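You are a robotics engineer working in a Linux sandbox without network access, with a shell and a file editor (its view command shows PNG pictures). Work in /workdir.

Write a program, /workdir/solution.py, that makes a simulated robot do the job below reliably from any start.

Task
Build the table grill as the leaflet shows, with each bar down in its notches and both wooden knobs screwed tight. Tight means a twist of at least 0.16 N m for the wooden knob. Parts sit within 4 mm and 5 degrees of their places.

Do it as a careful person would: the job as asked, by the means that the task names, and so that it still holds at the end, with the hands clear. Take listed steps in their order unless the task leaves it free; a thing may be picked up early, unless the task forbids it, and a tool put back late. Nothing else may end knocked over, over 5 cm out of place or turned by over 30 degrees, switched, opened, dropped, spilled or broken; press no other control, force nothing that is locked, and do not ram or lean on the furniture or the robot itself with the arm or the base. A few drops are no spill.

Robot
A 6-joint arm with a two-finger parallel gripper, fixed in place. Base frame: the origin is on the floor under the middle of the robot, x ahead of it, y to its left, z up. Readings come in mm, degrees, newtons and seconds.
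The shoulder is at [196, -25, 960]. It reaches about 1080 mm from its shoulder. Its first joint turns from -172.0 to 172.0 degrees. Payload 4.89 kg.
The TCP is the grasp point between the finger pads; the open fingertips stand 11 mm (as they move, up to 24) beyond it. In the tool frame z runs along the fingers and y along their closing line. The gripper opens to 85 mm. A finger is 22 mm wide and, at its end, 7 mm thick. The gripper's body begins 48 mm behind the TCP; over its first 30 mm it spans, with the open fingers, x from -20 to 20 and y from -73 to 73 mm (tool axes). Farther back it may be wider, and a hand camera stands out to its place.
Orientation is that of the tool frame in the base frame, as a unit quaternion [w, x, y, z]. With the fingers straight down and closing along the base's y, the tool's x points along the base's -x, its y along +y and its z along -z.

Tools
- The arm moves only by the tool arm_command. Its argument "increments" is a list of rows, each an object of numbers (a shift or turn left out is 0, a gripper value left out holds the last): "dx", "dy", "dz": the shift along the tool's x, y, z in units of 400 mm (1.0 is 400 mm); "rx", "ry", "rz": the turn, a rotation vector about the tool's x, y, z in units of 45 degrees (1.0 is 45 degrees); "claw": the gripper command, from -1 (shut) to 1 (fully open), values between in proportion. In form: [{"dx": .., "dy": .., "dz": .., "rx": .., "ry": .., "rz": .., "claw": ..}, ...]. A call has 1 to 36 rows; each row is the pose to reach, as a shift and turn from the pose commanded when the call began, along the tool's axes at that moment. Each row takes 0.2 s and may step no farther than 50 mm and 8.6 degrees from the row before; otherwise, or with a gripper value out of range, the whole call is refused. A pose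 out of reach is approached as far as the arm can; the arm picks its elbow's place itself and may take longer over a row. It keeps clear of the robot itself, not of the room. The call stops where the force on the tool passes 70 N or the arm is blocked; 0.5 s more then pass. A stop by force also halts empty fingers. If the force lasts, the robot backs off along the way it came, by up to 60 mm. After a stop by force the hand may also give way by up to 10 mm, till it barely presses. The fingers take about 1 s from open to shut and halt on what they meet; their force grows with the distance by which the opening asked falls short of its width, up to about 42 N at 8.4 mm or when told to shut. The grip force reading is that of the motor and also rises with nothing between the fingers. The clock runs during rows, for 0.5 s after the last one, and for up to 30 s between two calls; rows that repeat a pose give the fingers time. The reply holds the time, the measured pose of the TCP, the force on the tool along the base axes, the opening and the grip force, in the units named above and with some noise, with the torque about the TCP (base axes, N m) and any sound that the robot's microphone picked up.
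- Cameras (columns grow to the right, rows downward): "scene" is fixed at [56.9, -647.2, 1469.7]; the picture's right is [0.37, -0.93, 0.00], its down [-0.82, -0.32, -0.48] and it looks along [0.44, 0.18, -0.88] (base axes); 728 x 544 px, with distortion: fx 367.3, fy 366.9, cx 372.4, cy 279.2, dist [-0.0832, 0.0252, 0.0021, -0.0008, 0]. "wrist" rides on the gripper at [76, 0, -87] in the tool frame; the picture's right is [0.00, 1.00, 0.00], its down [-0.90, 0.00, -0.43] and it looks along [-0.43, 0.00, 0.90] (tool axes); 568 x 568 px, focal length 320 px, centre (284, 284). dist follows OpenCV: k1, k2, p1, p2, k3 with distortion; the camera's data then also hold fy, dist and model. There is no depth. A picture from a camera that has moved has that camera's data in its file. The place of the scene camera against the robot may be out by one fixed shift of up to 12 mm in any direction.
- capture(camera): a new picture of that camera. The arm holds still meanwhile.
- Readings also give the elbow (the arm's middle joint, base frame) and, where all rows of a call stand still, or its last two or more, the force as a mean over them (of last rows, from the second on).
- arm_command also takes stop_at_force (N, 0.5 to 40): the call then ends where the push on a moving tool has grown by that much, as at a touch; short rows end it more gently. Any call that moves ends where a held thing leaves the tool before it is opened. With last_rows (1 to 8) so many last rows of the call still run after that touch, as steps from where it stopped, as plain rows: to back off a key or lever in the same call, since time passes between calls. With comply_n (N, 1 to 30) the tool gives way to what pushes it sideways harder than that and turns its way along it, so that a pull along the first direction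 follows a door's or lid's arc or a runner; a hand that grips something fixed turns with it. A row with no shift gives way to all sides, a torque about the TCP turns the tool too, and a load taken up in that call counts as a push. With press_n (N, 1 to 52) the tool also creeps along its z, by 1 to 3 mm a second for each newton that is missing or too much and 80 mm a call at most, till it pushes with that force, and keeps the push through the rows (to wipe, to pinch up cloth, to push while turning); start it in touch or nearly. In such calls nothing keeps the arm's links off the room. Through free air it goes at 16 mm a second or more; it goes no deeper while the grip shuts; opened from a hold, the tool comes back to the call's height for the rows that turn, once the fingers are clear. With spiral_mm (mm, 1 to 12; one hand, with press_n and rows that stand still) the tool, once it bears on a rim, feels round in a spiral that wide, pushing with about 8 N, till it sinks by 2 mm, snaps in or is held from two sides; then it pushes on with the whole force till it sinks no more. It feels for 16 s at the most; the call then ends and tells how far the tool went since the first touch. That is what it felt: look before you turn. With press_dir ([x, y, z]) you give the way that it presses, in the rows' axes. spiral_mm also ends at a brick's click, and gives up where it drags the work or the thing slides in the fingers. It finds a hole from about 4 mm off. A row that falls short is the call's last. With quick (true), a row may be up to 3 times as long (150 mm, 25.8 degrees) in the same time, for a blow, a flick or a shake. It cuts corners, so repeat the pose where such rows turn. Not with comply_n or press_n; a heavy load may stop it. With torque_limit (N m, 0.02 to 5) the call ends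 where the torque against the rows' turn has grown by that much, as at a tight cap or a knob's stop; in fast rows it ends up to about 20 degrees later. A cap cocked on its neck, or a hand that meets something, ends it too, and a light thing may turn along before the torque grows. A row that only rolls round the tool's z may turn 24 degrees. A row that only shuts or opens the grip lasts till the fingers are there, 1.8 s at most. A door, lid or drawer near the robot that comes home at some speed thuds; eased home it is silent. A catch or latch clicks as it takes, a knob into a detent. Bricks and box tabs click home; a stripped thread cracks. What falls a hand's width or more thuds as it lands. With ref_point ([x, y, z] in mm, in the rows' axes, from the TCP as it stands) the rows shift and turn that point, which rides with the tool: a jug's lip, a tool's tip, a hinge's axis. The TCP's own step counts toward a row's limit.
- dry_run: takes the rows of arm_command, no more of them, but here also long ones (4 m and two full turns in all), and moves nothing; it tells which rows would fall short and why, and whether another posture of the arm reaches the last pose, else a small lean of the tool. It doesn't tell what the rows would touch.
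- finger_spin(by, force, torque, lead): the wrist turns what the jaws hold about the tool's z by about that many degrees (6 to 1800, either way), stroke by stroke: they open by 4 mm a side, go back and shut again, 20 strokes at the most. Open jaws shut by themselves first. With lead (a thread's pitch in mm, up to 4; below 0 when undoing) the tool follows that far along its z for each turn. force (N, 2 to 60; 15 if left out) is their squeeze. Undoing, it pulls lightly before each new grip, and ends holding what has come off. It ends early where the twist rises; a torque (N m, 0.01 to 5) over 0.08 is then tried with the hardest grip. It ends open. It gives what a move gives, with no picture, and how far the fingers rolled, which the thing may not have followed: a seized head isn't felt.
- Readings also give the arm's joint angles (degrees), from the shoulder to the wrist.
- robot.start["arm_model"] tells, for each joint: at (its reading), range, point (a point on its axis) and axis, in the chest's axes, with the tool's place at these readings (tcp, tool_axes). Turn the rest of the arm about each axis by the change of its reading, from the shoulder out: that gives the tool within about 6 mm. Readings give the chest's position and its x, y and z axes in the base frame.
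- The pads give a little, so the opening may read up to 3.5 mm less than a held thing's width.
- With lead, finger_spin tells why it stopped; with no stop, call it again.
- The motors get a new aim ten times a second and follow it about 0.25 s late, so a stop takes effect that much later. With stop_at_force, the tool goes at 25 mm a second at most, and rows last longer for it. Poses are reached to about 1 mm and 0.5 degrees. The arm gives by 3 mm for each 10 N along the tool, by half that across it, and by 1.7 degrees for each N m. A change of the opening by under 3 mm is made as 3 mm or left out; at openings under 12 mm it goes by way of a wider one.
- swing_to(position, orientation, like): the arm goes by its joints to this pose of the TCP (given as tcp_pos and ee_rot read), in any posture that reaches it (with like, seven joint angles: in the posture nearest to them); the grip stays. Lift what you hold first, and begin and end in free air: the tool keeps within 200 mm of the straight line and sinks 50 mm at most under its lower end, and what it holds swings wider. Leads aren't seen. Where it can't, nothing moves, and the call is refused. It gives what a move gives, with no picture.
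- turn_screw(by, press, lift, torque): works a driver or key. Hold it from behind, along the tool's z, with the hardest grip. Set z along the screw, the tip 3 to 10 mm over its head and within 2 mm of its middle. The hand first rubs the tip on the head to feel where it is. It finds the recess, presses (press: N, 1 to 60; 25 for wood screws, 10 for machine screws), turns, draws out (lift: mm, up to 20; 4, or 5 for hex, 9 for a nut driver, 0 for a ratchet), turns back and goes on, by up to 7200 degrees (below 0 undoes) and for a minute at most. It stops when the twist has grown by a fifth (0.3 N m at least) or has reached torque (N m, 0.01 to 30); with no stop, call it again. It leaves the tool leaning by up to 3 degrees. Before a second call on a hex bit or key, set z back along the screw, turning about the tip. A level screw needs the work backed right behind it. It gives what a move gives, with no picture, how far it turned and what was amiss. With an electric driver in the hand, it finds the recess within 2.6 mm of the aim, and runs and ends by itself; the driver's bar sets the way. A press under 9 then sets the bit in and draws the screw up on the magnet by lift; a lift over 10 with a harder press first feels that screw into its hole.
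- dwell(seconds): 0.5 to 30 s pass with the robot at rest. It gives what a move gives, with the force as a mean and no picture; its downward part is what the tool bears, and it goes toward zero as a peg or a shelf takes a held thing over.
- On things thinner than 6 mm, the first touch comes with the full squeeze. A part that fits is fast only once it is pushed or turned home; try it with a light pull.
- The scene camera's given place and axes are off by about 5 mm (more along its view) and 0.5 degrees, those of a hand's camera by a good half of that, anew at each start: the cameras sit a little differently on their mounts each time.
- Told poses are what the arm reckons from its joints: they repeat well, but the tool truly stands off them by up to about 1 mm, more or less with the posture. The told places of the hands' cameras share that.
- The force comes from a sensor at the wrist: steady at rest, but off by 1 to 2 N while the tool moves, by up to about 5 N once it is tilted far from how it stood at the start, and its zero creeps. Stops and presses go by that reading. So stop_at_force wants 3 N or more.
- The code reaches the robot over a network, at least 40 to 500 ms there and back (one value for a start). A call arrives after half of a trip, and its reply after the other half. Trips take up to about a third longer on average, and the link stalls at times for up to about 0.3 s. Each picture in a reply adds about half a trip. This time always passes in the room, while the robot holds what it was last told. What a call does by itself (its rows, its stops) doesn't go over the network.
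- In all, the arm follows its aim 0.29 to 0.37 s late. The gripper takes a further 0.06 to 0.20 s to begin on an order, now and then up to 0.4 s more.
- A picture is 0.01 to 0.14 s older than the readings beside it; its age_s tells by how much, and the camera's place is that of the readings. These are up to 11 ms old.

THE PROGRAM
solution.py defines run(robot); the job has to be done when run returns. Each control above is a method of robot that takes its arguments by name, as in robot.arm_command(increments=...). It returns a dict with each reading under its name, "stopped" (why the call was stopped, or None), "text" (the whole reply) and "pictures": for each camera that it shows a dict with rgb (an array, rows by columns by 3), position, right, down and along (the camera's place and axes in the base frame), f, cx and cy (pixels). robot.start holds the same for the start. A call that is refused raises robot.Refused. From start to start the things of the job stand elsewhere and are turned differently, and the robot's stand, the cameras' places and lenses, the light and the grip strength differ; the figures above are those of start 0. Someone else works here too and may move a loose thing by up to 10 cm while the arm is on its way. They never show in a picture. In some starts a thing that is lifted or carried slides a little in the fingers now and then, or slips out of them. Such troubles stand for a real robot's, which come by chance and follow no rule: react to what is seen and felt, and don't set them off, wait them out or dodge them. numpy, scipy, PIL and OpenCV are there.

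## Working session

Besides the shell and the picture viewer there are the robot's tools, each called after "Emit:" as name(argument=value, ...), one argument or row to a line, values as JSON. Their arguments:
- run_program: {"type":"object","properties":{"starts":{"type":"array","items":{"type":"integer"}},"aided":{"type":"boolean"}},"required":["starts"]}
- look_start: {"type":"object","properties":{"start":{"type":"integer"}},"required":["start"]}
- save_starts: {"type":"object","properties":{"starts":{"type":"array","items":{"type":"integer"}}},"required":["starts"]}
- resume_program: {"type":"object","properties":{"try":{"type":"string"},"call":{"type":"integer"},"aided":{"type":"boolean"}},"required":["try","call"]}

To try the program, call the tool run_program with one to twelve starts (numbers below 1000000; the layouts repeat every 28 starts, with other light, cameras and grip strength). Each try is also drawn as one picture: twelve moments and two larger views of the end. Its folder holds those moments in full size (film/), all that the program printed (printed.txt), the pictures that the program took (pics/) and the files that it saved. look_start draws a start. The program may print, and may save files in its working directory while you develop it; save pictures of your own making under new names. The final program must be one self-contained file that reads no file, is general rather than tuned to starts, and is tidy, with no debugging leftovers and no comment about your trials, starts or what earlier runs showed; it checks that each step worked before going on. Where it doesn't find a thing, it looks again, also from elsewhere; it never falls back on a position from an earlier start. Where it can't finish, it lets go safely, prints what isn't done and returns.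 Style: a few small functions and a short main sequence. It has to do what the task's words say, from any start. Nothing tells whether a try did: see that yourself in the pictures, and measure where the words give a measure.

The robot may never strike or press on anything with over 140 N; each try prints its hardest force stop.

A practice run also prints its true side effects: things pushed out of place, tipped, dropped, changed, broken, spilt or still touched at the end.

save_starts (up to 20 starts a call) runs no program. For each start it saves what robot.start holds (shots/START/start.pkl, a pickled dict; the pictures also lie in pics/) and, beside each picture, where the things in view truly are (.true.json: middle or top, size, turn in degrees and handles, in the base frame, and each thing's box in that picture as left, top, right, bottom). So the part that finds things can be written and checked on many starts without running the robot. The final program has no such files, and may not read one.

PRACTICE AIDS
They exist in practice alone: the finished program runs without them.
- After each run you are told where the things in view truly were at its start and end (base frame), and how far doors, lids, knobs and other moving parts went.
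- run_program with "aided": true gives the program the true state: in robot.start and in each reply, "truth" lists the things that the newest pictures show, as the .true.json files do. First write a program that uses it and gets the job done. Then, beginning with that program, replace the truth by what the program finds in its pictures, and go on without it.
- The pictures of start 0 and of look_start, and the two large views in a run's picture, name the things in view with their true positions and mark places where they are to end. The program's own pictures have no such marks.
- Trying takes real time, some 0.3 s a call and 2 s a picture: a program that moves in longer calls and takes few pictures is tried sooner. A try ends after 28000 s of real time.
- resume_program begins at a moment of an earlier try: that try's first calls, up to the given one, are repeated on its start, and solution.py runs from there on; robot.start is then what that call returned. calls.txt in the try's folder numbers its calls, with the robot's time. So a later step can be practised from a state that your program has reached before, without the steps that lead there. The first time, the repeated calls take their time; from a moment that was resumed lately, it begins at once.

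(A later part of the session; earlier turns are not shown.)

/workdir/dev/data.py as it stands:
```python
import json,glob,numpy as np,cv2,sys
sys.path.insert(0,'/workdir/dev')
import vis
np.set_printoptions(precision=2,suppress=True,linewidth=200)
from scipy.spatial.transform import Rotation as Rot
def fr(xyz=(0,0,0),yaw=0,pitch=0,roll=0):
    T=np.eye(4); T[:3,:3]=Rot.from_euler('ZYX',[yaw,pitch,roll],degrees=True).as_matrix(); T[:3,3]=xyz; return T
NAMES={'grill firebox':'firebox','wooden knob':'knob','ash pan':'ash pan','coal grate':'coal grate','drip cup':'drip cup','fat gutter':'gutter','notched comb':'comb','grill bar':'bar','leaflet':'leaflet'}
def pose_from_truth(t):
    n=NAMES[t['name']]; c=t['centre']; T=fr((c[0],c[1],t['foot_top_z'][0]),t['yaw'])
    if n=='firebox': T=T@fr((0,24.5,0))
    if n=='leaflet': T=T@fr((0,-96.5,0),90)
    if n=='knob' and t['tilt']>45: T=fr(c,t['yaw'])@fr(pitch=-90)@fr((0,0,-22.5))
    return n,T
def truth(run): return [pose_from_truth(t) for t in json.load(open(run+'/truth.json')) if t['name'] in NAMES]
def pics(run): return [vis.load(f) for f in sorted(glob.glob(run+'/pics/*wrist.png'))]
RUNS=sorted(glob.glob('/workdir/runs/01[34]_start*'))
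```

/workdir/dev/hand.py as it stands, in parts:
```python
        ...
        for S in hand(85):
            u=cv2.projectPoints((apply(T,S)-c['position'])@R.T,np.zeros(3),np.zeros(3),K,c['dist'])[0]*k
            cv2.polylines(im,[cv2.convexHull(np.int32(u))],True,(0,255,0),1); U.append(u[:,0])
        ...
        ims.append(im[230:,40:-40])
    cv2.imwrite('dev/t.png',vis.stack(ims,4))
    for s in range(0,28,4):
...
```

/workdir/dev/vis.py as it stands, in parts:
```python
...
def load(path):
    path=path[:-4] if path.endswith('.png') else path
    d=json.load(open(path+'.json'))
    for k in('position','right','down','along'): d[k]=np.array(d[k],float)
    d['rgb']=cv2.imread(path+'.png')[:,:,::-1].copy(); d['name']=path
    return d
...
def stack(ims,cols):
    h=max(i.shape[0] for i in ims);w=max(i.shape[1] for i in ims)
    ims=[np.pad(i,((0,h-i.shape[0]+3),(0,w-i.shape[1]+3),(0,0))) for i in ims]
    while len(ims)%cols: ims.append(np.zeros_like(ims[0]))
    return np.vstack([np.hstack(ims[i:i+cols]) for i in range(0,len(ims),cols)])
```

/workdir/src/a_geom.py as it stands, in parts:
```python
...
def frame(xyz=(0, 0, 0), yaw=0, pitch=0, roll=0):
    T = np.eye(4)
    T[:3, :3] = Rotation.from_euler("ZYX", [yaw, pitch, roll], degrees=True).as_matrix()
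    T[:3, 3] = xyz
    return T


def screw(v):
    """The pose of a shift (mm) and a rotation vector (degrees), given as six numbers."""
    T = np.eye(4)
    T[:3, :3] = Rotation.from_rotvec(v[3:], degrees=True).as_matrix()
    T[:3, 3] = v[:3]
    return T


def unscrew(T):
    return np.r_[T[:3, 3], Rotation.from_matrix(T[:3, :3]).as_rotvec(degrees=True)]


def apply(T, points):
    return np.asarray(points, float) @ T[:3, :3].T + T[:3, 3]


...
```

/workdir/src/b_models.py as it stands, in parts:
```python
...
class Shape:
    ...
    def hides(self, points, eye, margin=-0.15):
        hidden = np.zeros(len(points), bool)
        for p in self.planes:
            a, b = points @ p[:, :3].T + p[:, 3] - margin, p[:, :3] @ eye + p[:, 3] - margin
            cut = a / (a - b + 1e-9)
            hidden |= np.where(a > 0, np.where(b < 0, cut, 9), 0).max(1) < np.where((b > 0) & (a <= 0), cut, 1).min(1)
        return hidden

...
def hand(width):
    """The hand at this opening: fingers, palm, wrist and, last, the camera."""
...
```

```bash
cd /workdir; cat > src/d_vision.py <<'EOF'

# ---------------------------------------------------------------- vision

RANDOM = np.random.default_rng(0)
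CELL, CORNER, CELLS = 3, np.array([150, -1050]), (370, 700)
TINTS = {"firebox": (0.6, -0.17), "knob": (0.2, 0.25)}
GREY = (-0.17, -0.23)


class View:
    """A wrist picture: where it was taken from, its log colours and its edges, the hand blanked out."""

    def __init__(self, picture, tcp, width, mount):
        self.told = np.eye(4)
        self.told[:3] = np.transpose([picture[key] for key in ("right", "down", "along", "position")])
        self.told = screw(unscrew(self.told))
        self.pose, self.f = self.told @ mount, picture["f"]
        self.centre = np.array([picture["cx"], picture["cy"]]) - 0.5
        self.rgb = picture["rgb"].astype(np.float32)
        self.logs = cv2.GaussianBlur(np.log(self.rgb + 25), (0, 0), 0.6)
        free = np.pad(np.ones(np.subtract(self.rgb.shape[:2], 2), np.uint8), 1)
        for solid in hand(round(width)).solids[:7]:
            cv2.fillConvexPoly(free, cv2.convexHull(self.pixels(apply(tcp, solid)).astype(np.int32)), 0)
        self.free = cv2.erode(free, np.ones((9, 9))).astype(np.float32)
        gy, gx = np.gradient(self.logs, axis=(0, 1))
        tensor = np.dstack([(gx * gx - gy * gy).sum(2), (2 * gx * gy).sum(2)])
        self.edges = tensor * (self.free / ((gx * gx + gy * gy).sum(2) + 0.04 ** 2))[..., None]

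    def pixels(self, points):
        seen = apply(inv(self.pose), points)
        return seen[..., :2] / np.maximum(seen[..., 2:], 5) * self.f + self.centre

    def outline(self, shape, T, others):
        """The shape's edge points that this view shows, and for each a second point along the edge."""
        eye = self.pose[:3, 3]
        shown = shape.outline(apply(inv(T), eye))
        pairs = np.stack([shape.points[shown], shape.points[shown] + shape.along[shown]])
        pairs = pairs[:, sample(self.free, self.pixels(apply(T, pairs[:1])))[0] > 0.99]
        for other, pose in others:
            pairs = pairs[:, ~other.hides(apply(inv(pose) @ T, pairs[0]), apply(inv(pose), eye))]
        return pairs


def sample(image, pixels, kind=cv2.INTER_LINEAR):
    if not pixels.size:
        return np.zeros(pixels.shape[:-1] + image.shape[2:])
    pixels = pixels.astype(np.float32)
    return cv2.remap(image, pixels[..., 0], pixels[..., 1], kind)


def support(poses, outlines, blur):
    """For each pose, how well the outlines lie on picture edges of their direction: 1 at best."""
    total, count = np.zeros(len(poses)), 1e-9
    for view, pairs in outlines:
        pairs = pairs[:, ::len(poses) * pairs.shape[1] // 150000 + 1]
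        u = view.pixels(pairs[:, None] @ poses[:, :3, :3].transpose(0, 2, 1) + poses[:, None, :3, 3])
        width = blur * view.f / norm(poses[0, :3, 3] - view.pose[:3, 3])
        edges = sample(cv2.GaussianBlur(view.edges, (0, 0), width + 0.4), u[0])
        turn = 2 * np.arctan2(u[1, ..., 1] - u[0, ..., 1], u[1, ..., 0] - u[0, ..., 0])
        total -= (edges[..., 0] * np.cos(turn) + edges[..., 1] * np.sin(turn)).sum(1)
        count += pairs.shape[1]
    return total / count


def pulls(view, points, width):
    """The nearest picture edge across each outline point: its offset, its weight and the way it pulls."""
    u = view.pixels(points)
    along = (u[1] - u[0]) / (norm(u[1] - u[0], axis=1)[:, None] + 1e-9)
    normal = along[:, ::-1] * (-1, 1)
    steps = np.arange(-2 * width - 2, 2 * width + 2.1, 0.5)
    probe = u[0][:, None] + steps[:, None] * normal[:, None]
    profile = sum(sample(view.logs, probe + k * along[:, None], cv2.INTER_CUBIC) for k in (-1.5, 0, 1.5)) / 3
    slope = norm(profile[:, 2:] - profile[:, :-2], axis=2)
    a, b, c = slope[:, :-2], slope[:, 1:-1], slope[:, 2:]
    offset = steps[2:-2] + 0.25 * (a - c) / np.minimum(a - 2 * b + c, -1e-6)
    weight = np.where((b >= a) & (b > c), b ** 2 / (b ** 2 + 0.07 ** 2) * np.exp(-0.5 * (offset / width) ** 2), 0)
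    best = np.arange(len(weight)), weight.argmax(1)
    seen = apply(inv(view.pose), points[0])
    way = np.c_[normal, -(normal * seen[:, :2]).sum(1) / seen[:, 2]] * view.f / seen[:, 2:]
    return offset[best], weight[best], way @ view.pose[:3, :3].T


def levers(points, way, axes):
    """How the pulls change as the points shift along and turn about the given axes."""
    way = way @ axes[:3, :3]
    return np.c_[way, np.radians(np.cross(apply(inv(axes), points), way))]


def snap(T, outlines, leeway, axes, widths=(2, 1.5, 1, 1, 0.8, 0.8)):
    """T, moved within the leeway (along and about axes) until the outlines lie on the edges."""
    v, prior = np.zeros(6), 8 / (np.square(leeway) + 1e-9)
    for width in widths:
        A, b, moved = np.diag(prior), -prior * v, axes @ screw(v)
        for view, pairs in outlines:
            points = apply(moved @ inv(axes) @ T, pairs)
            offset, weight, way = pulls(view, points, width)
            J = levers(points[0], way, moved)
            A, b = A + J.T @ (J * weight[:, None]), b + J.T @ (weight * offset)
        v = unscrew(screw(v) @ screw(1.4 * np.linalg.solve(A, b)))
    return axes @ screw(v) @ inv(axes) @ T


def outlines_of(shape, T, views, others=()):
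    found = [(view, view.outline(shape, T, others)) for view in views]
    return [(view, pairs) for view, pairs in found if pairs.shape[1] > 10]


def fit(shape, T, views, leeway, axes=None, others=()):
    """The pose near T that the views support best, and that support."""
    axes = frame(apply(T, shape.points.mean(0))) if axes is None else axes
    outlines, leeway = outlines_of(shape, T, views, others), np.array(leeway, float)
    if not outlines:
        return T, 0
    tries, count = np.zeros((1, 6)), 1500
    for share in (1, 0.3, 0.1):
        tries = np.r_[tries, tries[np.arange(count) % len(tries)] + RANDOM.uniform(-share, share, (count, 6)) * leeway]
        poses = np.tile(np.eye(4), (len(tries), 1, 1))
        poses[:, :3, :3], poses[:, :3, 3] = Rotation.from_rotvec(tries[:, 3:], degrees=True).as_matrix(), tries[:, :3]
        poses = axes @ poses @ inv(axes) @ T
        order = np.argsort(-support(poses, outlines, share * leeway[:3].max() / 10))
        tries, count = tries[order[:12]], 400
    results = []
    for pose in (T, poses[order[0]]):
        outlines = outlines_of(shape, pose, views, others)
        pose = snap(pose, outlines, leeway, axes)
        results.append((pose, support(pose[None], outlines, 0)[0]))
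    return max(results, key=lambda result: result[1])


def calibrate(shape, T, views):
    """Fits the shape's pose and the camera's true seat on the hand together."""
    mount = np.eye(4)
    for width in (6, 5, 4, 3, 3, 2, 2, 1.5, 1.5, 1, 1, 1, 0.8, 0.8):
        A, b = np.diag([1, 1, 1, 1e9, 1e9, 1, 1, 1, 1, 50, 50, 50.0]), np.zeros(12)
        for view, pairs in outlines_of(shape, T, views):
            points = apply(T, pairs)
            offset, weight, way = pulls(view, points, width)
            J = np.c_[levers(points[0], way, T), -levers(points[0], way, view.pose)]
            A, b = A + J.T @ (J * weight[:, None]), b + J.T @ (weight * offset)
        step = 1.4 * np.linalg.solve(A, b)
        T, mount = T @ screw(step[:6]), mount @ screw(step[6:])
        for view in views:
            view.pose = view.told @ mount
    return T, mount


def plan_view(views, images, height):
    """The mean of one image for each view, laid onto a level plane and seen from above."""
    x, y = np.meshgrid(*(CORNER[k] + CELL * np.arange(CELLS[k]) for k in (0, 1)))
    total, count = 0, 1e-3
    for view, image in zip(views, images):
        u = view.pixels(np.dstack([x, y, np.full(x.shape, height)]))
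        total, count = total + sample(image * view.free, u), count + sample(view.free, u)
    return total / count


def likeness(name, views):
    """For each view, how much each pixel has the named thing's colour rather than the table's."""
    logs = [np.log(cv2.GaussianBlur(view.rgb, (0, 0), 0.8) + 6) for view in views]
    colours = [np.dstack([-np.diff(log), log.mean(2)]) for log in logs]
    lit = np.vstack([colour[view.free > 0][::50] for view, colour in zip(views, colours)])
    table = np.median(lit[(lit[:, 0] > 0.08) & (lit[:, 1] > lit[:, 0])], axis=0)
    result = []
    for colour in (colour - table for colour in colours):
        tint = np.float32(TINTS.get(name, GREY))
        share = colour[..., :2] @ tint / (tint @ tint)
        aside = norm(colour[..., :2] - share[..., None] * tint, axis=2) / norm(tint)
        like = np.clip(2 * share - 0.4 - 2 * np.maximum(aside - 0.35 * share, 0), 0, 1)
        dark = np.clip(-2 * colour[..., 2] - 0.8, 0, 1)
        result.append({"comb": dark, "coal grate": np.maximum(like, dark)}.get(name, like))
    return result


def sightings(shape, rest, views, images, count):
    """Rough poses, best first, at which the shape's footprint matches the images."""
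    solids = [apply(rest, solid) for solid in shape.solids]
    heights = np.vstack(solids)[:, 2]
    plan = plan_view(views, images, (heights.min() + 2 * heights.max()) / 3)
    half = int(norm(np.vstack(solids)[:, :2], axis=1).max() / CELL) + 6
    yaws, scores = np.arange(0, 360, 5 if half > 20 else 20), []
    for yaw in yaws:
        foot = np.zeros((2 * half + 1,) * 2, np.uint8)
        for solid in solids:
            corners = (apply(frame(yaw=yaw), solid)[:, :2] / CELL + half) * 16
            cv2.fillConvexPoly(foot, cv2.convexHull(corners.astype(np.int32)), 1, shift=4)
        rim = cv2.dilate(foot, np.ones((7, 7))) - foot
        scores.append(cv2.filter2D(plan, -1, foot / foot.sum() - rim / rim.sum()))
    best, turn = np.max(scores, 0), np.argmax(scores, 0)
    rows, columns = np.nonzero((best == cv2.dilate(best, np.ones((9, 9)))) & (best > 0.1))
    return [(frame((*(CORNER + CELL * np.array([columns[i], rows[i]])), 0), yaws[turn[rows[i], columns[i]]]) @ rest, best[rows[i], columns[i]])
            for i in np.argsort(-best[rows, columns])[:count]]
EOF
cat > dev/lib.py <<'EOF'
import sys,time; sys.path.insert(0,'/workdir/dev')
from data import *
import glob as _g
exec('\n'.join(open(f).read() for f in sorted(_g.glob('/workdir/src/[a-y]_*.py'))))
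CAM=np.array([[0,-.903,-.43,76],[1,0,0,0],[0,-.43,.903,-87.5],[0,0,0,1]])
def mkview(p,width=85,mount=np.eye(4)):
    T=np.eye(4); T[:3]=np.array([p['right'],p['down'],p['along'],p['position']]).T
    v=View(p,T@inv(CAM),width,mount); v.name=p['name']; return v
def overlay(view,items,scale=2,crop=True,pad=15):
    im=cv2.resize((255*(view.rgb[:,:,::-1]/255.)**.7).astype(np.uint8),None,fx=scale,fy=scale,interpolation=cv2.INTER_CUBIC); U=[]
    for k,(sh,T) in enumerate(items):
        pr=view.outline(sh,T,[])
        if not pr.shape[1]: continue
        u=view.pixels(apply(T,pr[0])); U.append(u)
        for p in (u+.5)*scale-.5: cv2.circle(im,(int(p[0]*16),int(p[1]*16)),14,[(0,255,0),(255,80,0),(255,0,255),(0,255,255)][k%4],-1,cv2.LINE_AA,4)
    if not crop or not U: return im
    U=np.vstack(U); a=np.maximum((U.min(0)-pad)*scale,0).astype(int); b=((U.max(0)+pad)*scale).astype(int)
    return im[a[1]:b[1],a[0]:b[0]]
EOF
cat > dev/v1.py <<'EOF'
from lib import *
import pickle
LY=frame((0,0,766),pitch=-90)@frame((0,0,-22.5))
REST={'firebox':frame((0,0,750)),'knob':LY,'ash pan':frame((0,0,750)),'coal grate':frame((0,0,750)),'drip cup':frame((0,0,750)),'gutter':frame((0,0,750)),'comb':frame((0,0,756)),'bar':frame((0,0,780))}
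ims=[];mounts={}
for run in RUNS:
    V=[mkview(p) for p in pics(run)[1:]]; tr=truth(run); B=[T for n,T in tr if n=='firebox'][0]
    t=time.time(); c=sightings(SHAPES['firebox'],REST['firebox'],V[:1],likeness('firebox',V[:1]),3)
    c2=sightings(SHAPES['firebox'],REST['firebox'],V[:7],likeness('firebox',V[:7]),3)
    print(run[-7:],'first',[(unscrew(inv(B)@T)[[0,1,5]].round(),round(float(s),2)) for T,s in c[:2]],'sweep',[(unscrew(inv(B)@T)[[0,1,5]].round(),round(float(s),2)) for T,s in c2[:2]],round(time.time()-t,1))
    t=time.time(); r=[fit(SHAPES['firebox'],c2[0][0]@frame(yaw=y),V[:7],(25,25,0,0,0,8)) for y in(0,180)]
    print('    ',[(unscrew(inv(B)@T)[[0,1,5]].round(1),round(float(s),2)) for T,s in r],round(time.time()-t,1))
    T=max(r,key=lambda r:r[1])[0]; t=time.time(); T,m=calibrate(SHAPES['firebox'],T,V); mounts[run]=m
    print('    cal',unscrew(inv(B)@T),unscrew(m),support(T[None],outlines_of(SHAPES['firebox'],T,V),0),round(time.time()-t,1))
pickle.dump(mounts,open('dev/mounts.pkl','wb'))
EOF
python3 dev/v1.py
```

```text
_start0 first [(array([-23., -19., -88.]), 0.61), (array([-23.,  10., -88.]), 0.59)] sweep [(array([25.,  8.,  2.]), 0.52), (array([-1.,  9.,  2.]), 0.51)] 2.8
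     [(array([ 2.5,  0.2, -0. ]), 0.67), (array([   2.7,    0. , -180. ]), 0.57)] 1.6
    cal [ 1.9  -0.62  0.12 -0.   -0.   -0.  ] [ 0.24  0.56 -0.2  -0.02  0.1  -0.09] [0.71] 2.9
_start1 first [(array([ 16., -37.,   1.]), 0.53), (array([  17.,   14., -179.]), 0.53)] sweep [(array([-21.,  -2.,   1.]), 0.49), (array([19., -0., -4.]), 0.47)] 2.9
     [(array([ 2.4, -2. ,  1. ]), 0.49), (array([   2.5,   -1.7, -178.9]), 0.38)] 1.6
    cal [-1.64 -0.79  1.26 -0.   -0.    0.23] [-0.68 -2.97 -0.3   0.2   0.07 -0.09] [0.73] 2.5
start16 first [(array([-17., -32.,  -0.]), 0.54), (array([ 30., -18.,  90.]), 0.51)] sweep [(array([-16.,  13.,  -0.]), 0.49), (array([23., 13., -0.]), 0.47)] 2.9
     [(array([-0.2, -0. , -0.1]), 0.63), (array([ -0.3,  -0.1, 179.8]), 0.55)] 1.8
    cal [-0.17  1.66  0.65 -0.    0.   -0.24] [-0.26  0.33 -1.7  -0.11 -0.15  0.22] [0.71] 2.6
_start5 first [(array([-10.,  20.,  -4.]), 0.52), (array([  -9.,    2., -149.]), 0.51)] sweep [(array([-4., 11.,  6.]), 0.47), (array([33.,  3., -4.]), 0.47)] 2.9
     [(array([ 2.4,  1.4, -0.5]), 0.58), (array([  2.3,   1.4, 179.5]), 0.47)] 1.6
    cal [-0.12 -0.23 -0.95 -0.   -0.   -0.25] [ 1.33  2.25  0.31 -0.07 -0.   -0.06] [0.73] 2.5
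start10 first [(array([-17.,  18.,  -0.]), 0.58), (array([-17., -14., 180.]), 0.57)] sweep [(array([-23.,  -8., 175.]), 0.3), (array([-17.,  24., 180.]), 0.29)] 3.0
     [(array([  -1. ,   -0.7, -179.9]), 0.56), (array([-1.1, -0.7,  0. ]), 0.74)] 1.6
    cal [-0.97 -0.68 -0.21 -0.   -0.   -0.  ] [-1.53 -1.07 -0.44 -0.09  0.1   0.18] [0.75] 2.4
start12 first [(array([-8., 14.,  2.]), 0.52), (array([  -7.,  -19., -178.]), 0.52)] sweep [(array([  24.,  -12., -178.]), 0.37), (array([ -15.,  -13., -178.]), 0.36)] 3.0
     [(array([  4.1,  -3.9, 179.7]), 0.42), (array([ 4.1, -4.1, -0.2]), 0.54)] 1.8
    cal [-1.47 -0.03 -0.57 -0.   -0.   -0.29] [-2.07  0.07  4.53 -0.17 -0.29  0.1 ] [0.74] 2.3
start18 first [(array([ 23.,   3., 136.]), 0.53), (array([  -7.,    1., -144.]), 0.53)] sweep [(array([-20.,   4.,   1.]), 0.51), (array([33.,  2.,  1.]), 0.5)] 2.8
     [(array([ 0. , -2.6, -0.2]), 0.64), (array([ -0. ,  -2.8, 179.8]), 0.53)] 1.8
    cal [ 0.22  0.45 -1.39 -0.   -0.   -0.34] [-0.29 -2.   -1.75 -0.19 -0.28  0.18] [0.72] 2.8
start21 first [(array([-19.,   6., -34.]), 0.52), (array([  24.,  -14., -179.]), 0.52)] sweep [(array([ -22.,   21., -179.]), 0.4), (array([-21.,  -6., 176.]), 0.4)] 2.5
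     [(array([  -1.3,   -2.6, -179.9]), 0.5), (array([-1.3, -2.6,  0.1]), 0.68)] 1.7
    cal [-0.63 -1.33  1.32 -0.    0.   -0.06] [-0.12 -0.85 -0.74  0.01 -0.15  0.13] [0.76] 2.2
start22 first [(array([-22.,  16.,  -1.]), 0.49), (array([ 11., -19.,  49.]), 0.49)] sweep [(array([-19.,  -2., 179.]), 0.51), (array([30., -1., -1.]), 0.51)] 2.9
     [(array([  0.7,  -2.9, 179.6]), 0.43), (array([ 0.8, -2.8, -0.4]), 0.54)] 1.8
    cal [ 0.44 -1.04  0.41  0.    0.   -0.39] [-1.33  0.5  -3.68 -0.19 -0.12  0.3 ] [0.74] 2.1
start26 first [(array([-45., -21., -91.]), 0.51), (array([-11.,  24., 179.]), 0.51)] sweep [(array([ -24.,   -9., -176.]), 0.49), (array([   6.,   -7., -176.]), 0.47)] 2.7
     [(array([   3.5,    2.2, -180. ]), 0.4), (array([ 0.4,  3. , -0.1]), 0.47)] 1.8
    cal [-0.83 -0.55  0.37 -0.    0.   -0.22] [-1.93 -2.69  3.71 -0.15 -0.25 -0.52] [0.74] 2.4
_start4 first [(array([-26.,   6.,  -1.]), 0.52), (array([ 25., -15., 179.]), 0.5)] sweep [(array([-26.,   6.,  -1.]), 0.36), (array([23.,  6., -1.]), 0.35)] 2.6
     [(array([-3.2,  0.5, -0.3]), 0.63), (array([ -3.3,   0.5, 179.7]), 0.55)] 1.8
    cal [-1.52 -1.09  0.09 -0.    0.   -0.17] [-1.2   0.68  0.2  -0.02 -0.14 -0.15] [0.74] 2.6
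_start6 first [(array([-22.,  21.,  -1.]), 0.53), (array([-25., -27.,  -1.]), 0.52)] sweep [(array([26., -0., -1.]), 0.49), (array([-9.,  7.,  9.]), 0.49)] 3.0
     [(array([ 2. , -4.8, -0.7]), 0.58), (array([  1.9,  -4.8, 179.3]), 0.48)] 1.8
    cal [-1.14 -0.23  0.88 -0.   -0.   -0.41] [-3.31  0.42 -0.69 -0.29 -0.21 -0.11] [0.72] 2.2
```

```bash
cd /workdir; cat > dev/v2.py <<'EOF'
from lib import *
import pickle
mounts=pickle.load(open('dev/mounts.pkl','rb'))
ims=[]
for run in [r for r in RUNS if r.endswith(tuple('start'+s for s in sys.argv[1:]))]:
    V=[mkview(p,mount=mounts[run]) for p in pics(run)[1:8]]
    for name,h in (('firebox',810),('knob',770),('gutter',763),('bar',797),('coal grate',755),('comb',790)):
        ims.append((255*plan_view(V,likeness(name,V),h)[150:610,80:350][::-1]).astype(np.uint8)[...,None].repeat(3,2))
cv2.imwrite('dev/t.png',vis.stack(ims,6))
EOF
python3 dev/v2.py 5 10 22
```

```text
(no output)
```

View /workdir/dev/t.png

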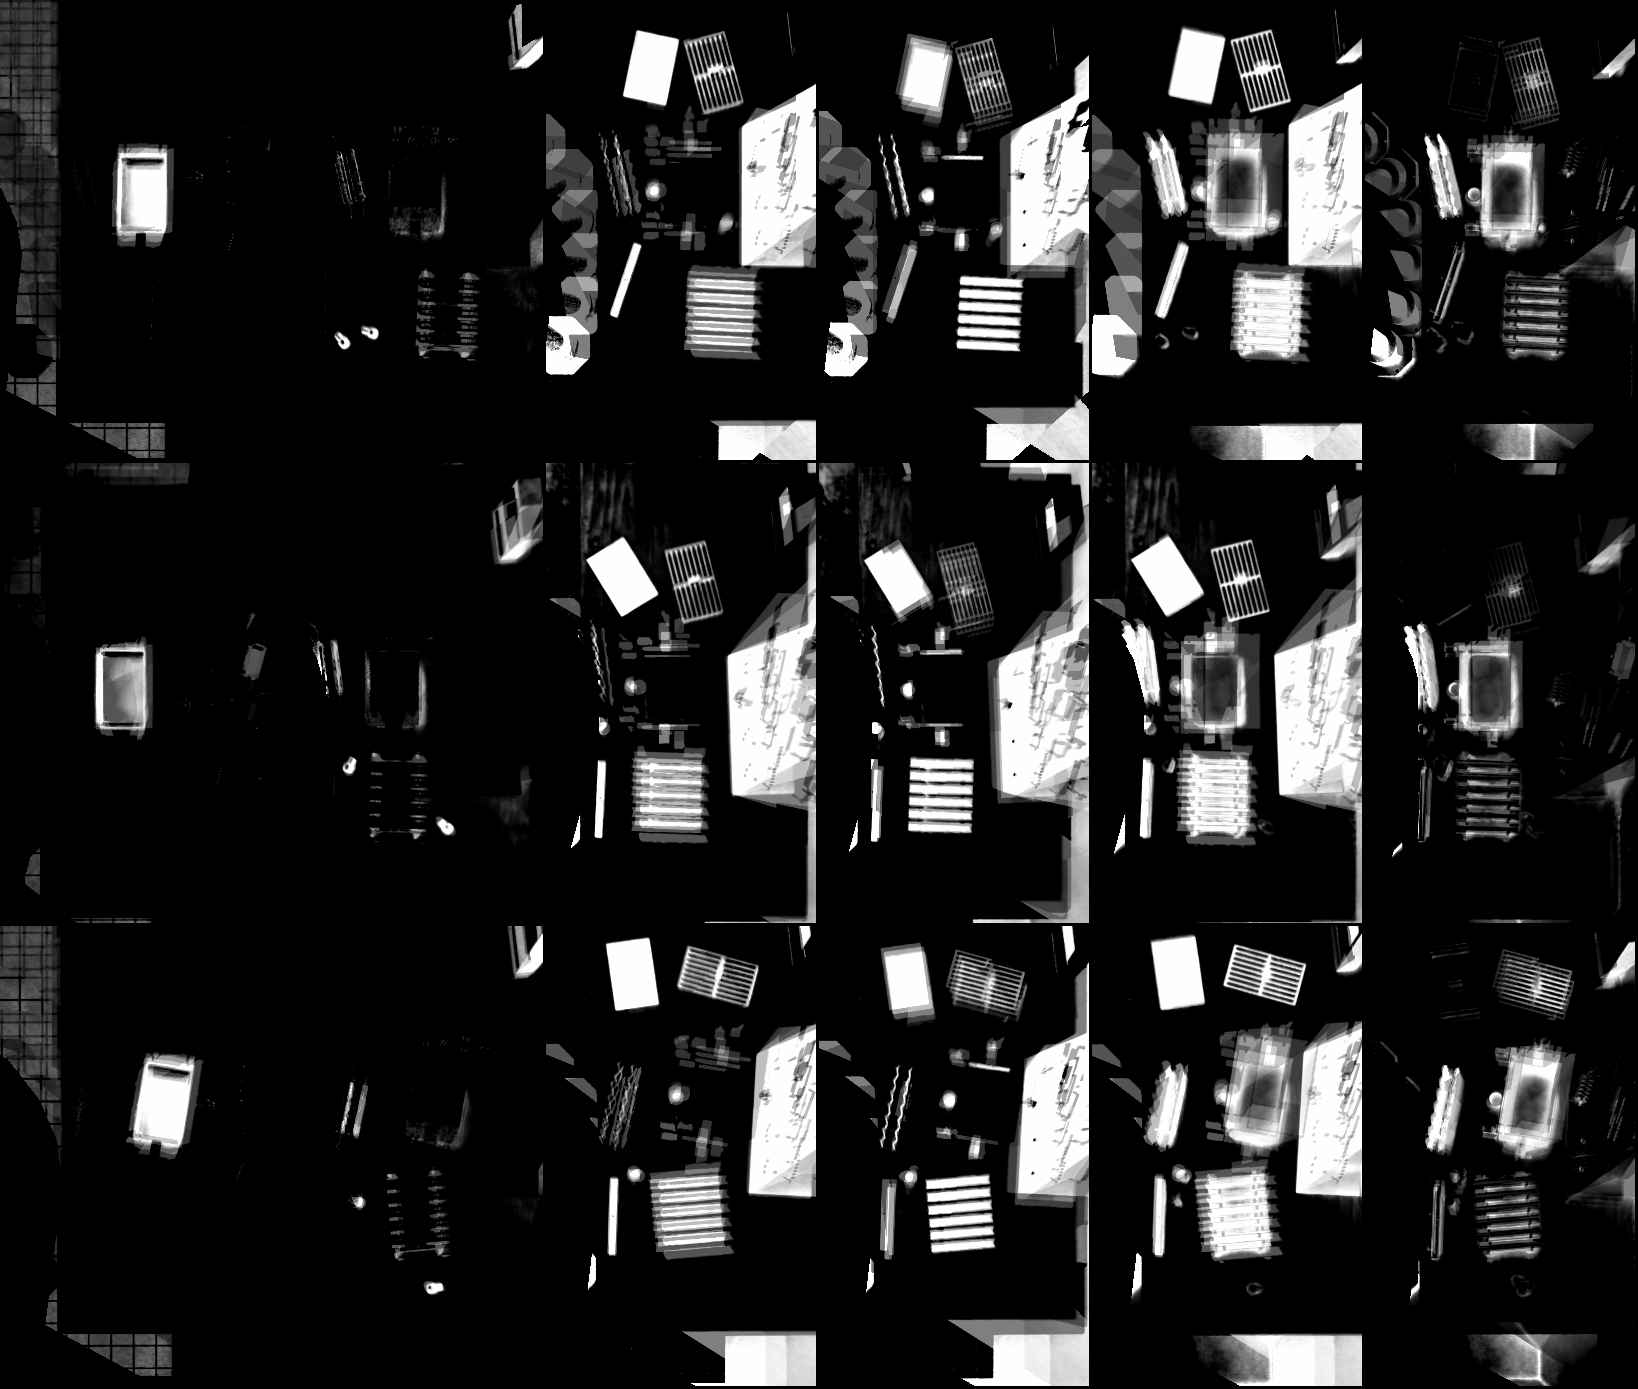

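```bash
cd /workdir; python3 - <<'EOF'
s=open('src/d_vision.py').read()
s=s.replace('''        result.append({"comb": dark, "coal grate": np.maximum(like, dark)}.get(name, like))''','''        result.append((like + dark) / 2 if name == "comb" else like)''')
s=s.replace('''def sightings(shape, rest, views, images, count):
    """Rough poses, best first, at which the shape's footprint matches the images."""
    solids = [apply(rest, solid) for solid in shape.solids]
    heights = np.vstack(solids)[:, 2]
    plan = plan_view(views, images, (heights.min() + 2 * heights.max()) / 3)
    half = int(norm(np.vstack(solids)[:, :2], axis=1).max() / CELL) + 6''','''def sightings(name, rest, views, count):
    """Rough poses, best first, at which the thing's footprint has its colour and the rim around it has not."""
    solids = [apply(rest, solid) for solid in SHAPES[name].solids[:3 if name == "firebox" else None]]
    plan = plan_view(views, likeness(name, views), apply(rest, (0, 0, LEVELS[name]))[2])
    band = 8 if name in ("firebox", "leaflet") else 3
    half = int(norm(np.vstack(solids)[:, :2], axis=1).max() / CELL) + 2 * band''')
s=s.replace("rim = cv2.dilate(foot, np.ones((7, 7))) - foot","rim = cv2.dilate(foot, np.ones((3, 3)), iterations=band) - foot")
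s=s.replace('GREY = (-0.17, -0.23)','''GREY = (-0.17, -0.23)
LEVELS = {"firebox": 70, "knob": 25, "ash pan": 10, "coal grate": 3, "drip cup": 22, "gutter": 14, "comb": 43, "bar": 19, "leaflet": 0}''')
s=s.replace("np.arange(0, 360, 5 if half > 20 else 20)","np.arange(0, 180 if name != 'knob' and name != 'leaflet' else 360, 4 if half > 20 else 20)")
open('src/d_vision.py','w').write(s)
EOF
cat > dev/v3.py <<'EOF'
from lib import *
import pickle
mounts=pickle.load(open('dev/mounts.pkl','rb'))
LY=frame((0,0,766),pitch=-90)@frame((0,0,-22.5))
REST={'firebox':frame((0,0,750)),'leaflet':frame((0,0,750)),'knob':LY,'ash pan':frame((0,0,750)),'coal grate':frame((0,0,750)),'drip cup':frame((0,0,750)),'gutter':frame((0,0,750)),'comb':frame((0,0,756)),'bar':frame((0,0,780))}
N={'knob':2,'comb':2,'bar':6}
def job(run):
    V=[mkview(p,mount=mounts[run]) for p in pics(run)[1:8]]; tr=truth(run); out=[]
    for name in sys.argv[1:]:
        t=time.time(); sh=SHAPES[name]; c0=sh.points.mean(0)
        C=sightings(name,REST[name],V,N.get(name,1)+3); t1=time.time()-t; res=[]
        for T,s in C:
            Tf,e=fit(sh,T,V,(25,25,0,0,0,6) if name=='leaflet' else (12,12,0,0,0,25 if name=='knob' else 4))
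            d=[(norm(apply(Tf,c0)-apply(B,c0)),norm(apply(T,c0)-apply(B,c0))) for n,B in tr if n==name]; d=min(d) if d else (999,999)
            res.append(f"{s:.2f}/{e:.2f}"+(f"({d[1]:.0f}>{d[0]:.1f})" if d[0]<40 else ''))
        out.append(f"{name[:5]:5} {run[-7:]} {t1:.1f} {time.time()-t:.1f} "+' '.join(res))
    return out
from multiprocessing import Pool
if __name__=='__main__':
    R=Pool(2).map(job,RUNS)
    for k in range(len(sys.argv)-1):
        for r in R: print(r[k])
EOF
export OMP_NUM_THREADS=1 OPENBLAS_NUM_THREADS=1; python3 dev/v3.py leaflet knob "ash pan" "coal grate" "drip cup" gutter comb bar 2>&1 | cut -c1-190
```

```text
leafl _start0 1.7 2.9 0.52/0.21(4>30.1) 0.52/0.84(3>2.2) 0.47/0.15 0.47/0.22
leafl _start1 1.6 2.7 0.52/0.14 0.52/0.73 0.48/0.15 0.48/0.43
leafl start16 1.6 2.6 0.55/0.61 0.55/0.07 0.51/0.15 0.51/0.20
leafl _start5 1.8 2.5 0.50/0.31(3>9.7) 0.50/0.81(2>1.4) 0.48/0.01 0.48/0.61
leafl start10 2.2 3.4 0.48/0.13 0.48/0.14 0.48/0.21 0.48/0.14
leafl start12 1.3 2.1 0.56/0.39 0.53/0.37 0.48/0.16 0.48/0.15
leafl start18 1.8 2.0 0.60/0.66 0.60/0.16 0.60/0.66 0.60/0.17
leafl start21 1.6 2.4 0.63/0.43 0.50/0.14(5>37.9) 0.50/0.66(4>2.5) 0.48/0.12
leafl start22 1.9 2.9 0.50/0.70(1>2.0) 0.49/0.23(1>19.1) 0.48/0.12 0.48/0.14
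leafl start26 1.9 2.5 0.57/0.78 0.57/0.13 0.51/0.45 0.51/0.13
leafl _start4 2.0 3.0 0.58/0.33 0.48/0.20 0.48/0.17 0.48/0.67(11>3.2)
leafl _start6 1.9 2.7 0.49/0.20(4>25.8) 0.49/0.71(5>1.5) 0.48/0.12 0.48/0.11
knob  _start0 1.2 1.7 0.73/0.36(2>0.6) 0.70/0.36(4>1.2) 0.44/0.25 0.40/0.29 0.38/0.20
knob  _start1 0.6 1.1 0.77/0.54(2>1.5) 0.72/0.42(2>1.1) 0.44/0.28 0.35/0.16 0.34/0.26
knob  start16 0.7 1.3 0.74/0.42(4>2.6) 0.69/0.39(2>1.9) 0.56/0.34 0.38/0.23 0.37/0.21
knob  _start5 0.7 1.1 0.75/0.43(1>0.7) 0.72/0.48(2>0.7) 0.51/0.21 0.48/0.28 0.39/0.33
knob  start10 0.7 1.5 0.79/0.34(2>1.7) 0.71/0.36(1>1.4) 0.39/0.26 0.31/0.12 0.29/0.35
knob  start12 0.7 1.3 0.73/0.41(1>1.6) 0.71/0.47(1>1.0) 0.43/0.14 0.43/0.17 0.33/0.11
knob  start18 0.7 1.5 0.73/0.48(0>0.6) 0.72/0.47(2>0.5) 0.47/0.27 0.38/0.21 0.33/0.24
knob  start21 0.7 1.4 0.69/0.49(2>1.3) 0.66/0.49(0>0.8) 0.48/0.23 0.40/0.18 0.37/0.16
knob  start22 0.6 1.3 0.74/0.53(2>0.7) 0.47/0.21(8>8.4) 0.46/0.22 0.42/0.27 0.38/0.14
knob  start26 0.9 2.1 0.75/0.44(4>2.5) 0.74/0.43(4>2.0) 0.40/0.29 0.40/0.21 0.35/0.21
knob  _start4 0.7 1.2 0.75/0.50(3>1.6) 0.69/0.35(2>0.9) 0.44/0.14 0.43/0.11 0.42/0.18
knob  _start6 0.6 1.2 0.71/0.35(1>1.3) 0.44/0.26 0.43/0.24(8>7.6) 0.38/0.18 0.35/0.18
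ash p _start0 0.9 1.9 0.86/0.79(1>2.4) 0.54/0.60 0.54/0.48 0.50/0.52
ash p _start1 1.0 2.1 0.83/0.81(2>1.7) 0.57/0.07 0.56/0.14 0.47/0.66
ash p start16 1.2 2.9 0.85/0.80(4>2.0) 0.58/0.09 0.49/0.58 0.46/0.39
ash p _start5 0.9 2.0 0.86/0.81(1>0.5) 0.58/0.15 0.53/0.06 0.52/0.47
ash p start10 1.0 2.3 0.88/0.75(2>1.1) 0.47/0.47 0.45/0.37 0.45/0.23
ash p start12 1.0 2.2 0.81/0.80(4>0.8) 0.58/0.05 0.48/0.06 0.46/0.41
ash p start18 1.2 2.4 0.89/0.77(0>1.6) 0.53/0.29 0.49/0.19 0.46/0.18
ash p start21 0.9 2.2 0.88/0.81(2>1.5) 0.54/0.04 0.49/0.20 0.46/0.37
ash p start22 0.8 3.2 0.85/0.81(2>1.0) 0.55/0.22 0.46/0.33 0.46/0.37
ash p start26 1.0 2.5 0.89/0.78(2>2.7) 0.46/0.39 0.45/0.05 0.45/0.22
ash p _start4 0.9 1.8 0.84/0.80(1>1.9) 0.54/0.08 0.51/0.04 0.51/0.18
ash p _start6 1.8 3.5 0.85/0.75(1>2.0) 0.50/0.17 0.48/0.40 0.47/0.40
coal  _start0 1.1 4.4 0.27/0.80(1>1.7) 0.27/0.08 0.27/0.09 0.19/-0.02
coal  _start1 1.0 3.2 0.27/0.12 0.26/0.84(2>2.2) 0.18/0.11 0.18/0.02
coal  start16 1.2 4.2 0.36/0.82(1>2.3) 0.23/0.08 0.22/0.07 0.19/0.11
coal  _start5 1.1 3.9 0.41/0.83(3>0.8) 0.33/0.70(17>16.3) 0.27/0.08 0.27/0.59(33>31.7)
coal  start10 0.9 4.4 0.40/0.82(1>1.1) 0.35/0.82(15>1.1) 0.32/0.82(17>1.1) 0.29/0.15
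coal  start12 1.0 4.3 0.40/0.78(3>1.9) 0.28/0.07 0.19/0.63(28>8.0) 0.19/0.33
coal  start18 0.9 3.5 0.27/0.83(2>0.6) 0.27/0.07 0.26/0.07 0.17/0.06
coal  start21 1.2 4.1 0.40/0.83(4>2.3) 0.28/0.10 0.27/0.12 0.24/0.67(24>5.9)
coal  start22 0.9 3.7 0.45/0.81(1>1.9) 0.37/0.80(16>1.9) 0.32/0.69(32>15.4) 0.29/0.57(32>14.8)
coal  start26 0.9 3.9 0.30/0.82(1>1.6) 0.28/0.10 0.27/0.10 0.19/0.37
coal  _start4 1.0 4.4 0.44/0.79(2>1.8) 0.36/0.79(16>1.8) 0.35/0.68(16>13.9) 0.30/0.59(31>29.4)
coal  _start6 0.8 3.4 0.31/0.82(1>1.5) 0.30/0.06 0.26/0.82(14>1.5) 0.22/0.56(30>29.5)
drip  _start0 0.6 1.3 0.84/0.71(3>1.0) 0.57/0.44 0.57/0.09 0.56/0.16
drip  _start1 0.5 1.1 0.75/0.82(1>1.3) 0.62/0.17 0.59/0.13 0.58/0.13
drip  start16 0.6 1.0 0.79/0.80(2>2.1) 0.65/0.31 0.60/0.11 0.59/0.44
drip  _start5 0.5 0.9 0.67/0.40 0.66/0.52 0.57/0.15 0.56/0.57(6>1.5)
drip  start10 0.5 1.2 0.67/0.75(4>1.7) 0.58/0.16 0.57/0.15 0.57/0.33
drip  start12 0.5 0.9 0.65/0.63(4>2.7) 0.54/0.32 0.44/0.04 0.44/0.01
drip  start18 0.5 1.2 0.80/0.81(2>0.5) 0.70/0.48 0.57/0.13 0.55/0.18
drip  start21 0.6 1.1 0.71/0.80(4>2.1) 0.54/0.10 0.50/0.33 0.49/0.11
drip  start22 0.5 1.2 0.78/0.76(2>0.5) 0.63/0.12 0.62/0.51 0.57/0.15
drip  start26 0.4 0.9 0.78/0.80(2>1.9) 0.56/0.13 0.56/0.12 0.47/0.05
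drip  _start4 0.8 1.6 0.80/0.78(4>1.7) 0.51/0.10 0.50/0.11 0.49/0.35
drip  _start6 0.4 0.9 0.77/0.72(4>0.5) 0.66/0.52 0.58/0.11 0.56/0.16
gutte _start0 1.0 3.2 0.85/0.78(4>1.3) 0.45/0.36 0.44/0.32 0.43/0.31
gutte _start1 0.8 1.7 0.84/0.70(2>2.0) 0.71/0.64 0.53/0.32 0.53/0.23
gutte start16 0.9 1.7 0.75/0.73(5>2.3) 0.53/0.33 0.53/0.23 0.53/0.33
gutte _start5 1.0 2.6 0.88/0.69(2>0.7) 0.45/0.29 0.43/0.44 0.43/0.34
gutte start10 0.9 1.8 0.88/0.74(3>2.4) 0.49/0.07 0.47/0.23 0.44/0.23
gutte start12 1.0 2.1 0.50/0.11 0.45/0.33 0.44/0.42 0.42/0.33
gutte start18 1.0 1.9 0.82/0.71(1>0.7) 0.64/0.45 0.64/0.57 0.50/0.25
gutte start21 0.8 1.9 0.47/0.35 0.46/0.33 0.45/0.02 0.44/0.29
gutte start22 0.9 1.6 0.83/0.70(1>1.1) 0.52/0.15 0.48/0.15 0.44/0.31
gutte start26 1.3 2.4 0.81/0.73(2>2.1) 0.58/0.47 0.50/0.05 0.48/0.37
gutte _start4 0.7 1.6 0.49/0.20 0.46/0.37 0.46/0.04 0.46/0.30
gutte _start6 1.2 2.3 0.78/0.74(4>1.0) 0.47/0.19 0.47/0.41 0.47/0.43
comb  _start0 1.1 1.7 0.37/0.45 0.23/0.27 0.23/0.66 0.23/0.61 0.22/0.51
comb  _start1 1.1 1.9 0.28/0.24 0.27/0.06 0.27/0.58(2>2.0) 0.25/0.63 0.25/0.04
comb  start16 1.1 2.4 0.29/0.61(6>1.2) 0.27/0.60(9>2.1) 0.24/0.22 0.21/0.07 0.21/0.07
comb  _start5 1.0 2.8 0.27/0.42 0.23/0.58(1>0.9) 0.22/0.14 0.21/0.15 0.21/-0.01
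comb  start10 1.0 2.0 0.28/0.06 0.28/0.55(1>0.7) 0.24/0.03 0.23/0.45 0.23/0.00
comb  start12 1.0 2.5 0.39/0.55(4>1.2) 0.39/0.27(23>20.1) 0.30/0.04 0.29/0.24 0.19/0.21
comb  start18 1.0 1.7 0.24/0.03 0.22/0.64 0.22/0.63 0.22/0.47 0.21/0.28
comb  start21 1.0 2.5 0.27/0.61(4>1.7) 0.22/0.68(16>1.4) 0.19/0.37 0.19/0.20 0.18/0.03
comb  start22 1.0 2.5 0.30/0.08 0.29/0.66(5>1.3) 0.27/0.61(4>1.1) 0.21/0.16 0.21/0.15
comb  start26 1.1 1.9 0.27/0.56 0.26/0.06 0.25/0.32 0.25/0.44 0.25/0.50
comb  _start4 1.1 2.3 0.27/0.60(9>0.8) 0.22/0.10 0.21/0.04 0.21/0.07 0.21/0.67(19>1.9)
comb  _start6 1.3 2.4 0.31/0.54(3>1.1) 0.28/0.13 0.27/0.67(9>0.2) 0.24/0.42 0.21/0.37
bar   _start0 1.3 3.4 0.81/0.74(1>0.6) 0.75/0.74(1>1.7) 0.75/0.69 0.75/0.65 0.73/0.69(1>0.8) 0.73/0.70(1>1.1) 0.69/0.70(1>0.9) 0.65/0.69(1>1.2) 0.50/0.06
bar   _start1 1.3 4.0 0.77/0.66 0.74/0.73(4>1.8) 0.71/0.69(2>2.0) 0.71/0.76(4>1.8) 0.70/0.71(2>1.9) 0.69/0.74(2>1.3) 0.69/0.70(4>1.4) 0.53/0.50 0.53/0.42
bar   start16 1.1 3.6 0.79/0.73(4>1.8) 0.79/0.73(4>1.7) 0.78/0.73(1>2.3) 0.78/0.71(3>2.0) 0.77/0.71(2>2.0) 0.76/0.70(5>1.8) 0.57/0.45 0.57/0.35 0.55/0.55
bar   _start5 1.3 3.9 0.82/0.72(6>0.8) 0.82/0.75(5>0.9) 0.82/0.70(4>0.3) 0.80/0.71(6>0.3) 0.80/0.70(2>0.3) 0.79/0.70(2>0.8) 0.51/0.34 0.49/0.60 0.43/0.51
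bar   start10 1.3 4.0 0.76/0.77(2>1.4) 0.75/0.73(4>0.9) 0.73/0.74(1>1.0) 0.73/0.73(2>1.0) 0.72/0.74(2>1.3) 0.70/0.73(4>1.3) 0.63/0.62 0.50/0.08 0.49/0.41
bar   start12 1.2 3.5 0.78/0.75(4>1.4) 0.76/0.72(4>1.1) 0.74/0.68(1>0.8) 0.73/0.72(4>1.0) 0.73/0.71(4>1.7) 0.73/0.69(0>0.7) 0.56/0.49 0.47/0.05 0.43/0.41
bar   start18 1.2 3.9 0.75/0.78 0.74/0.71(4>0.4) 0.73/0.68(3>0.2) 0.73/0.71(6>0.9) 0.73/0.72(6>0.9) 0.72/0.71(3>0.2) 0.71/0.73(6>0.1) 0.52/0.46 0.49/0.33
bar   start21 1.2 3.7 0.79/0.84(0>1.1) 0.77/0.78(2>0.7) 0.76/0.76(1>1.2) 0.76/0.80(2>0.5) 0.74/0.76(1>1.1) 0.72/0.75(2>1.1) 0.61/0.50 0.56/0.37 0.52/0.37
bar   start22 1.6 4.4 0.80/0.77(2>0.2) 0.79/0.73(1>0.8) 0.78/0.75(3>0.8) 0.78/0.75(3>0.6) 0.77/0.73(2>0.2) 0.73/0.72(3>0.8) 0.62/0.44 0.57/0.47 0.54/0.41
bar   start26 1.0 3.6 0.75/0.77(3>2.0) 0.73/0.77(1>1.8) 0.72/0.75(3>1.5) 0.71/0.75(4>1.5) 0.70/0.77(0>1.7) 0.70/0.75(1>1.7) 0.68/0.63 0.54/0.50 0.51/0.50
bar   _start4 1.4 4.1 0.79/0.77(0>1.1) 0.79/0.81(5>1.3) 0.76/0.76(2>2.1) 0.75/0.75(1>1.5) 0.75/0.77(2>1.6) 0.72/0.75(0>1.7) 0.59/0.52 0.56/0.42 0.52/0.30
bar   _start6 1.2 3.6 0.73/0.71(4>1.1) 0.71/0.71(3>1.3) 0.70/0.71(3>0.8) 0.67/0.71(3>0.9) 0.66/0.68(4>0.7) 0.64/0.66(3>1.6) 0.58/0.43 0.56/0.30 0.54/0.40
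```

```bash
cd /workdir; cat > dev/v4.py <<'EOF'
from lib import *
m=screw([-1.64,-1.17,-0.17,-0.12,0.13,0.17])
V=[mkview(p,mount=m) for p in pics('runs/007_start10')]
T=frame((619,-128.5,766),63)@frame(pitch=-90)@frame((0,0,-22.5))
T,e=fit(SHAPES['knob'],T,[V[i] for i in (30,31,32,33)],(3,3,1,0,0,5)); print(e,T[:3,3])
ims=[]
for i in (30,31,32,33):
    ims.append(overlay(V[i],[(SHAPES['knob'],T)],4)); v=V[i]
    u=v.pixels(apply(T,SHAPES['knob'].points)); a=(u.min(0)-15).astype(int); b=(u.max(0)+15).astype(int)
    ims.append(cv2.resize(v.rgb[a[1]:b[1],a[0]:b[0],::-1].astype(np.uint8),None,fx=4,fy=4,interpolation=cv2.INTER_CUBIC))
cv2.imwrite('dev/t.png',vis.stack(ims,4))
EOF
python3 dev/v4.py
```

```text
0.5277618938535396 [ 628.64 -107.62  766.09]
```

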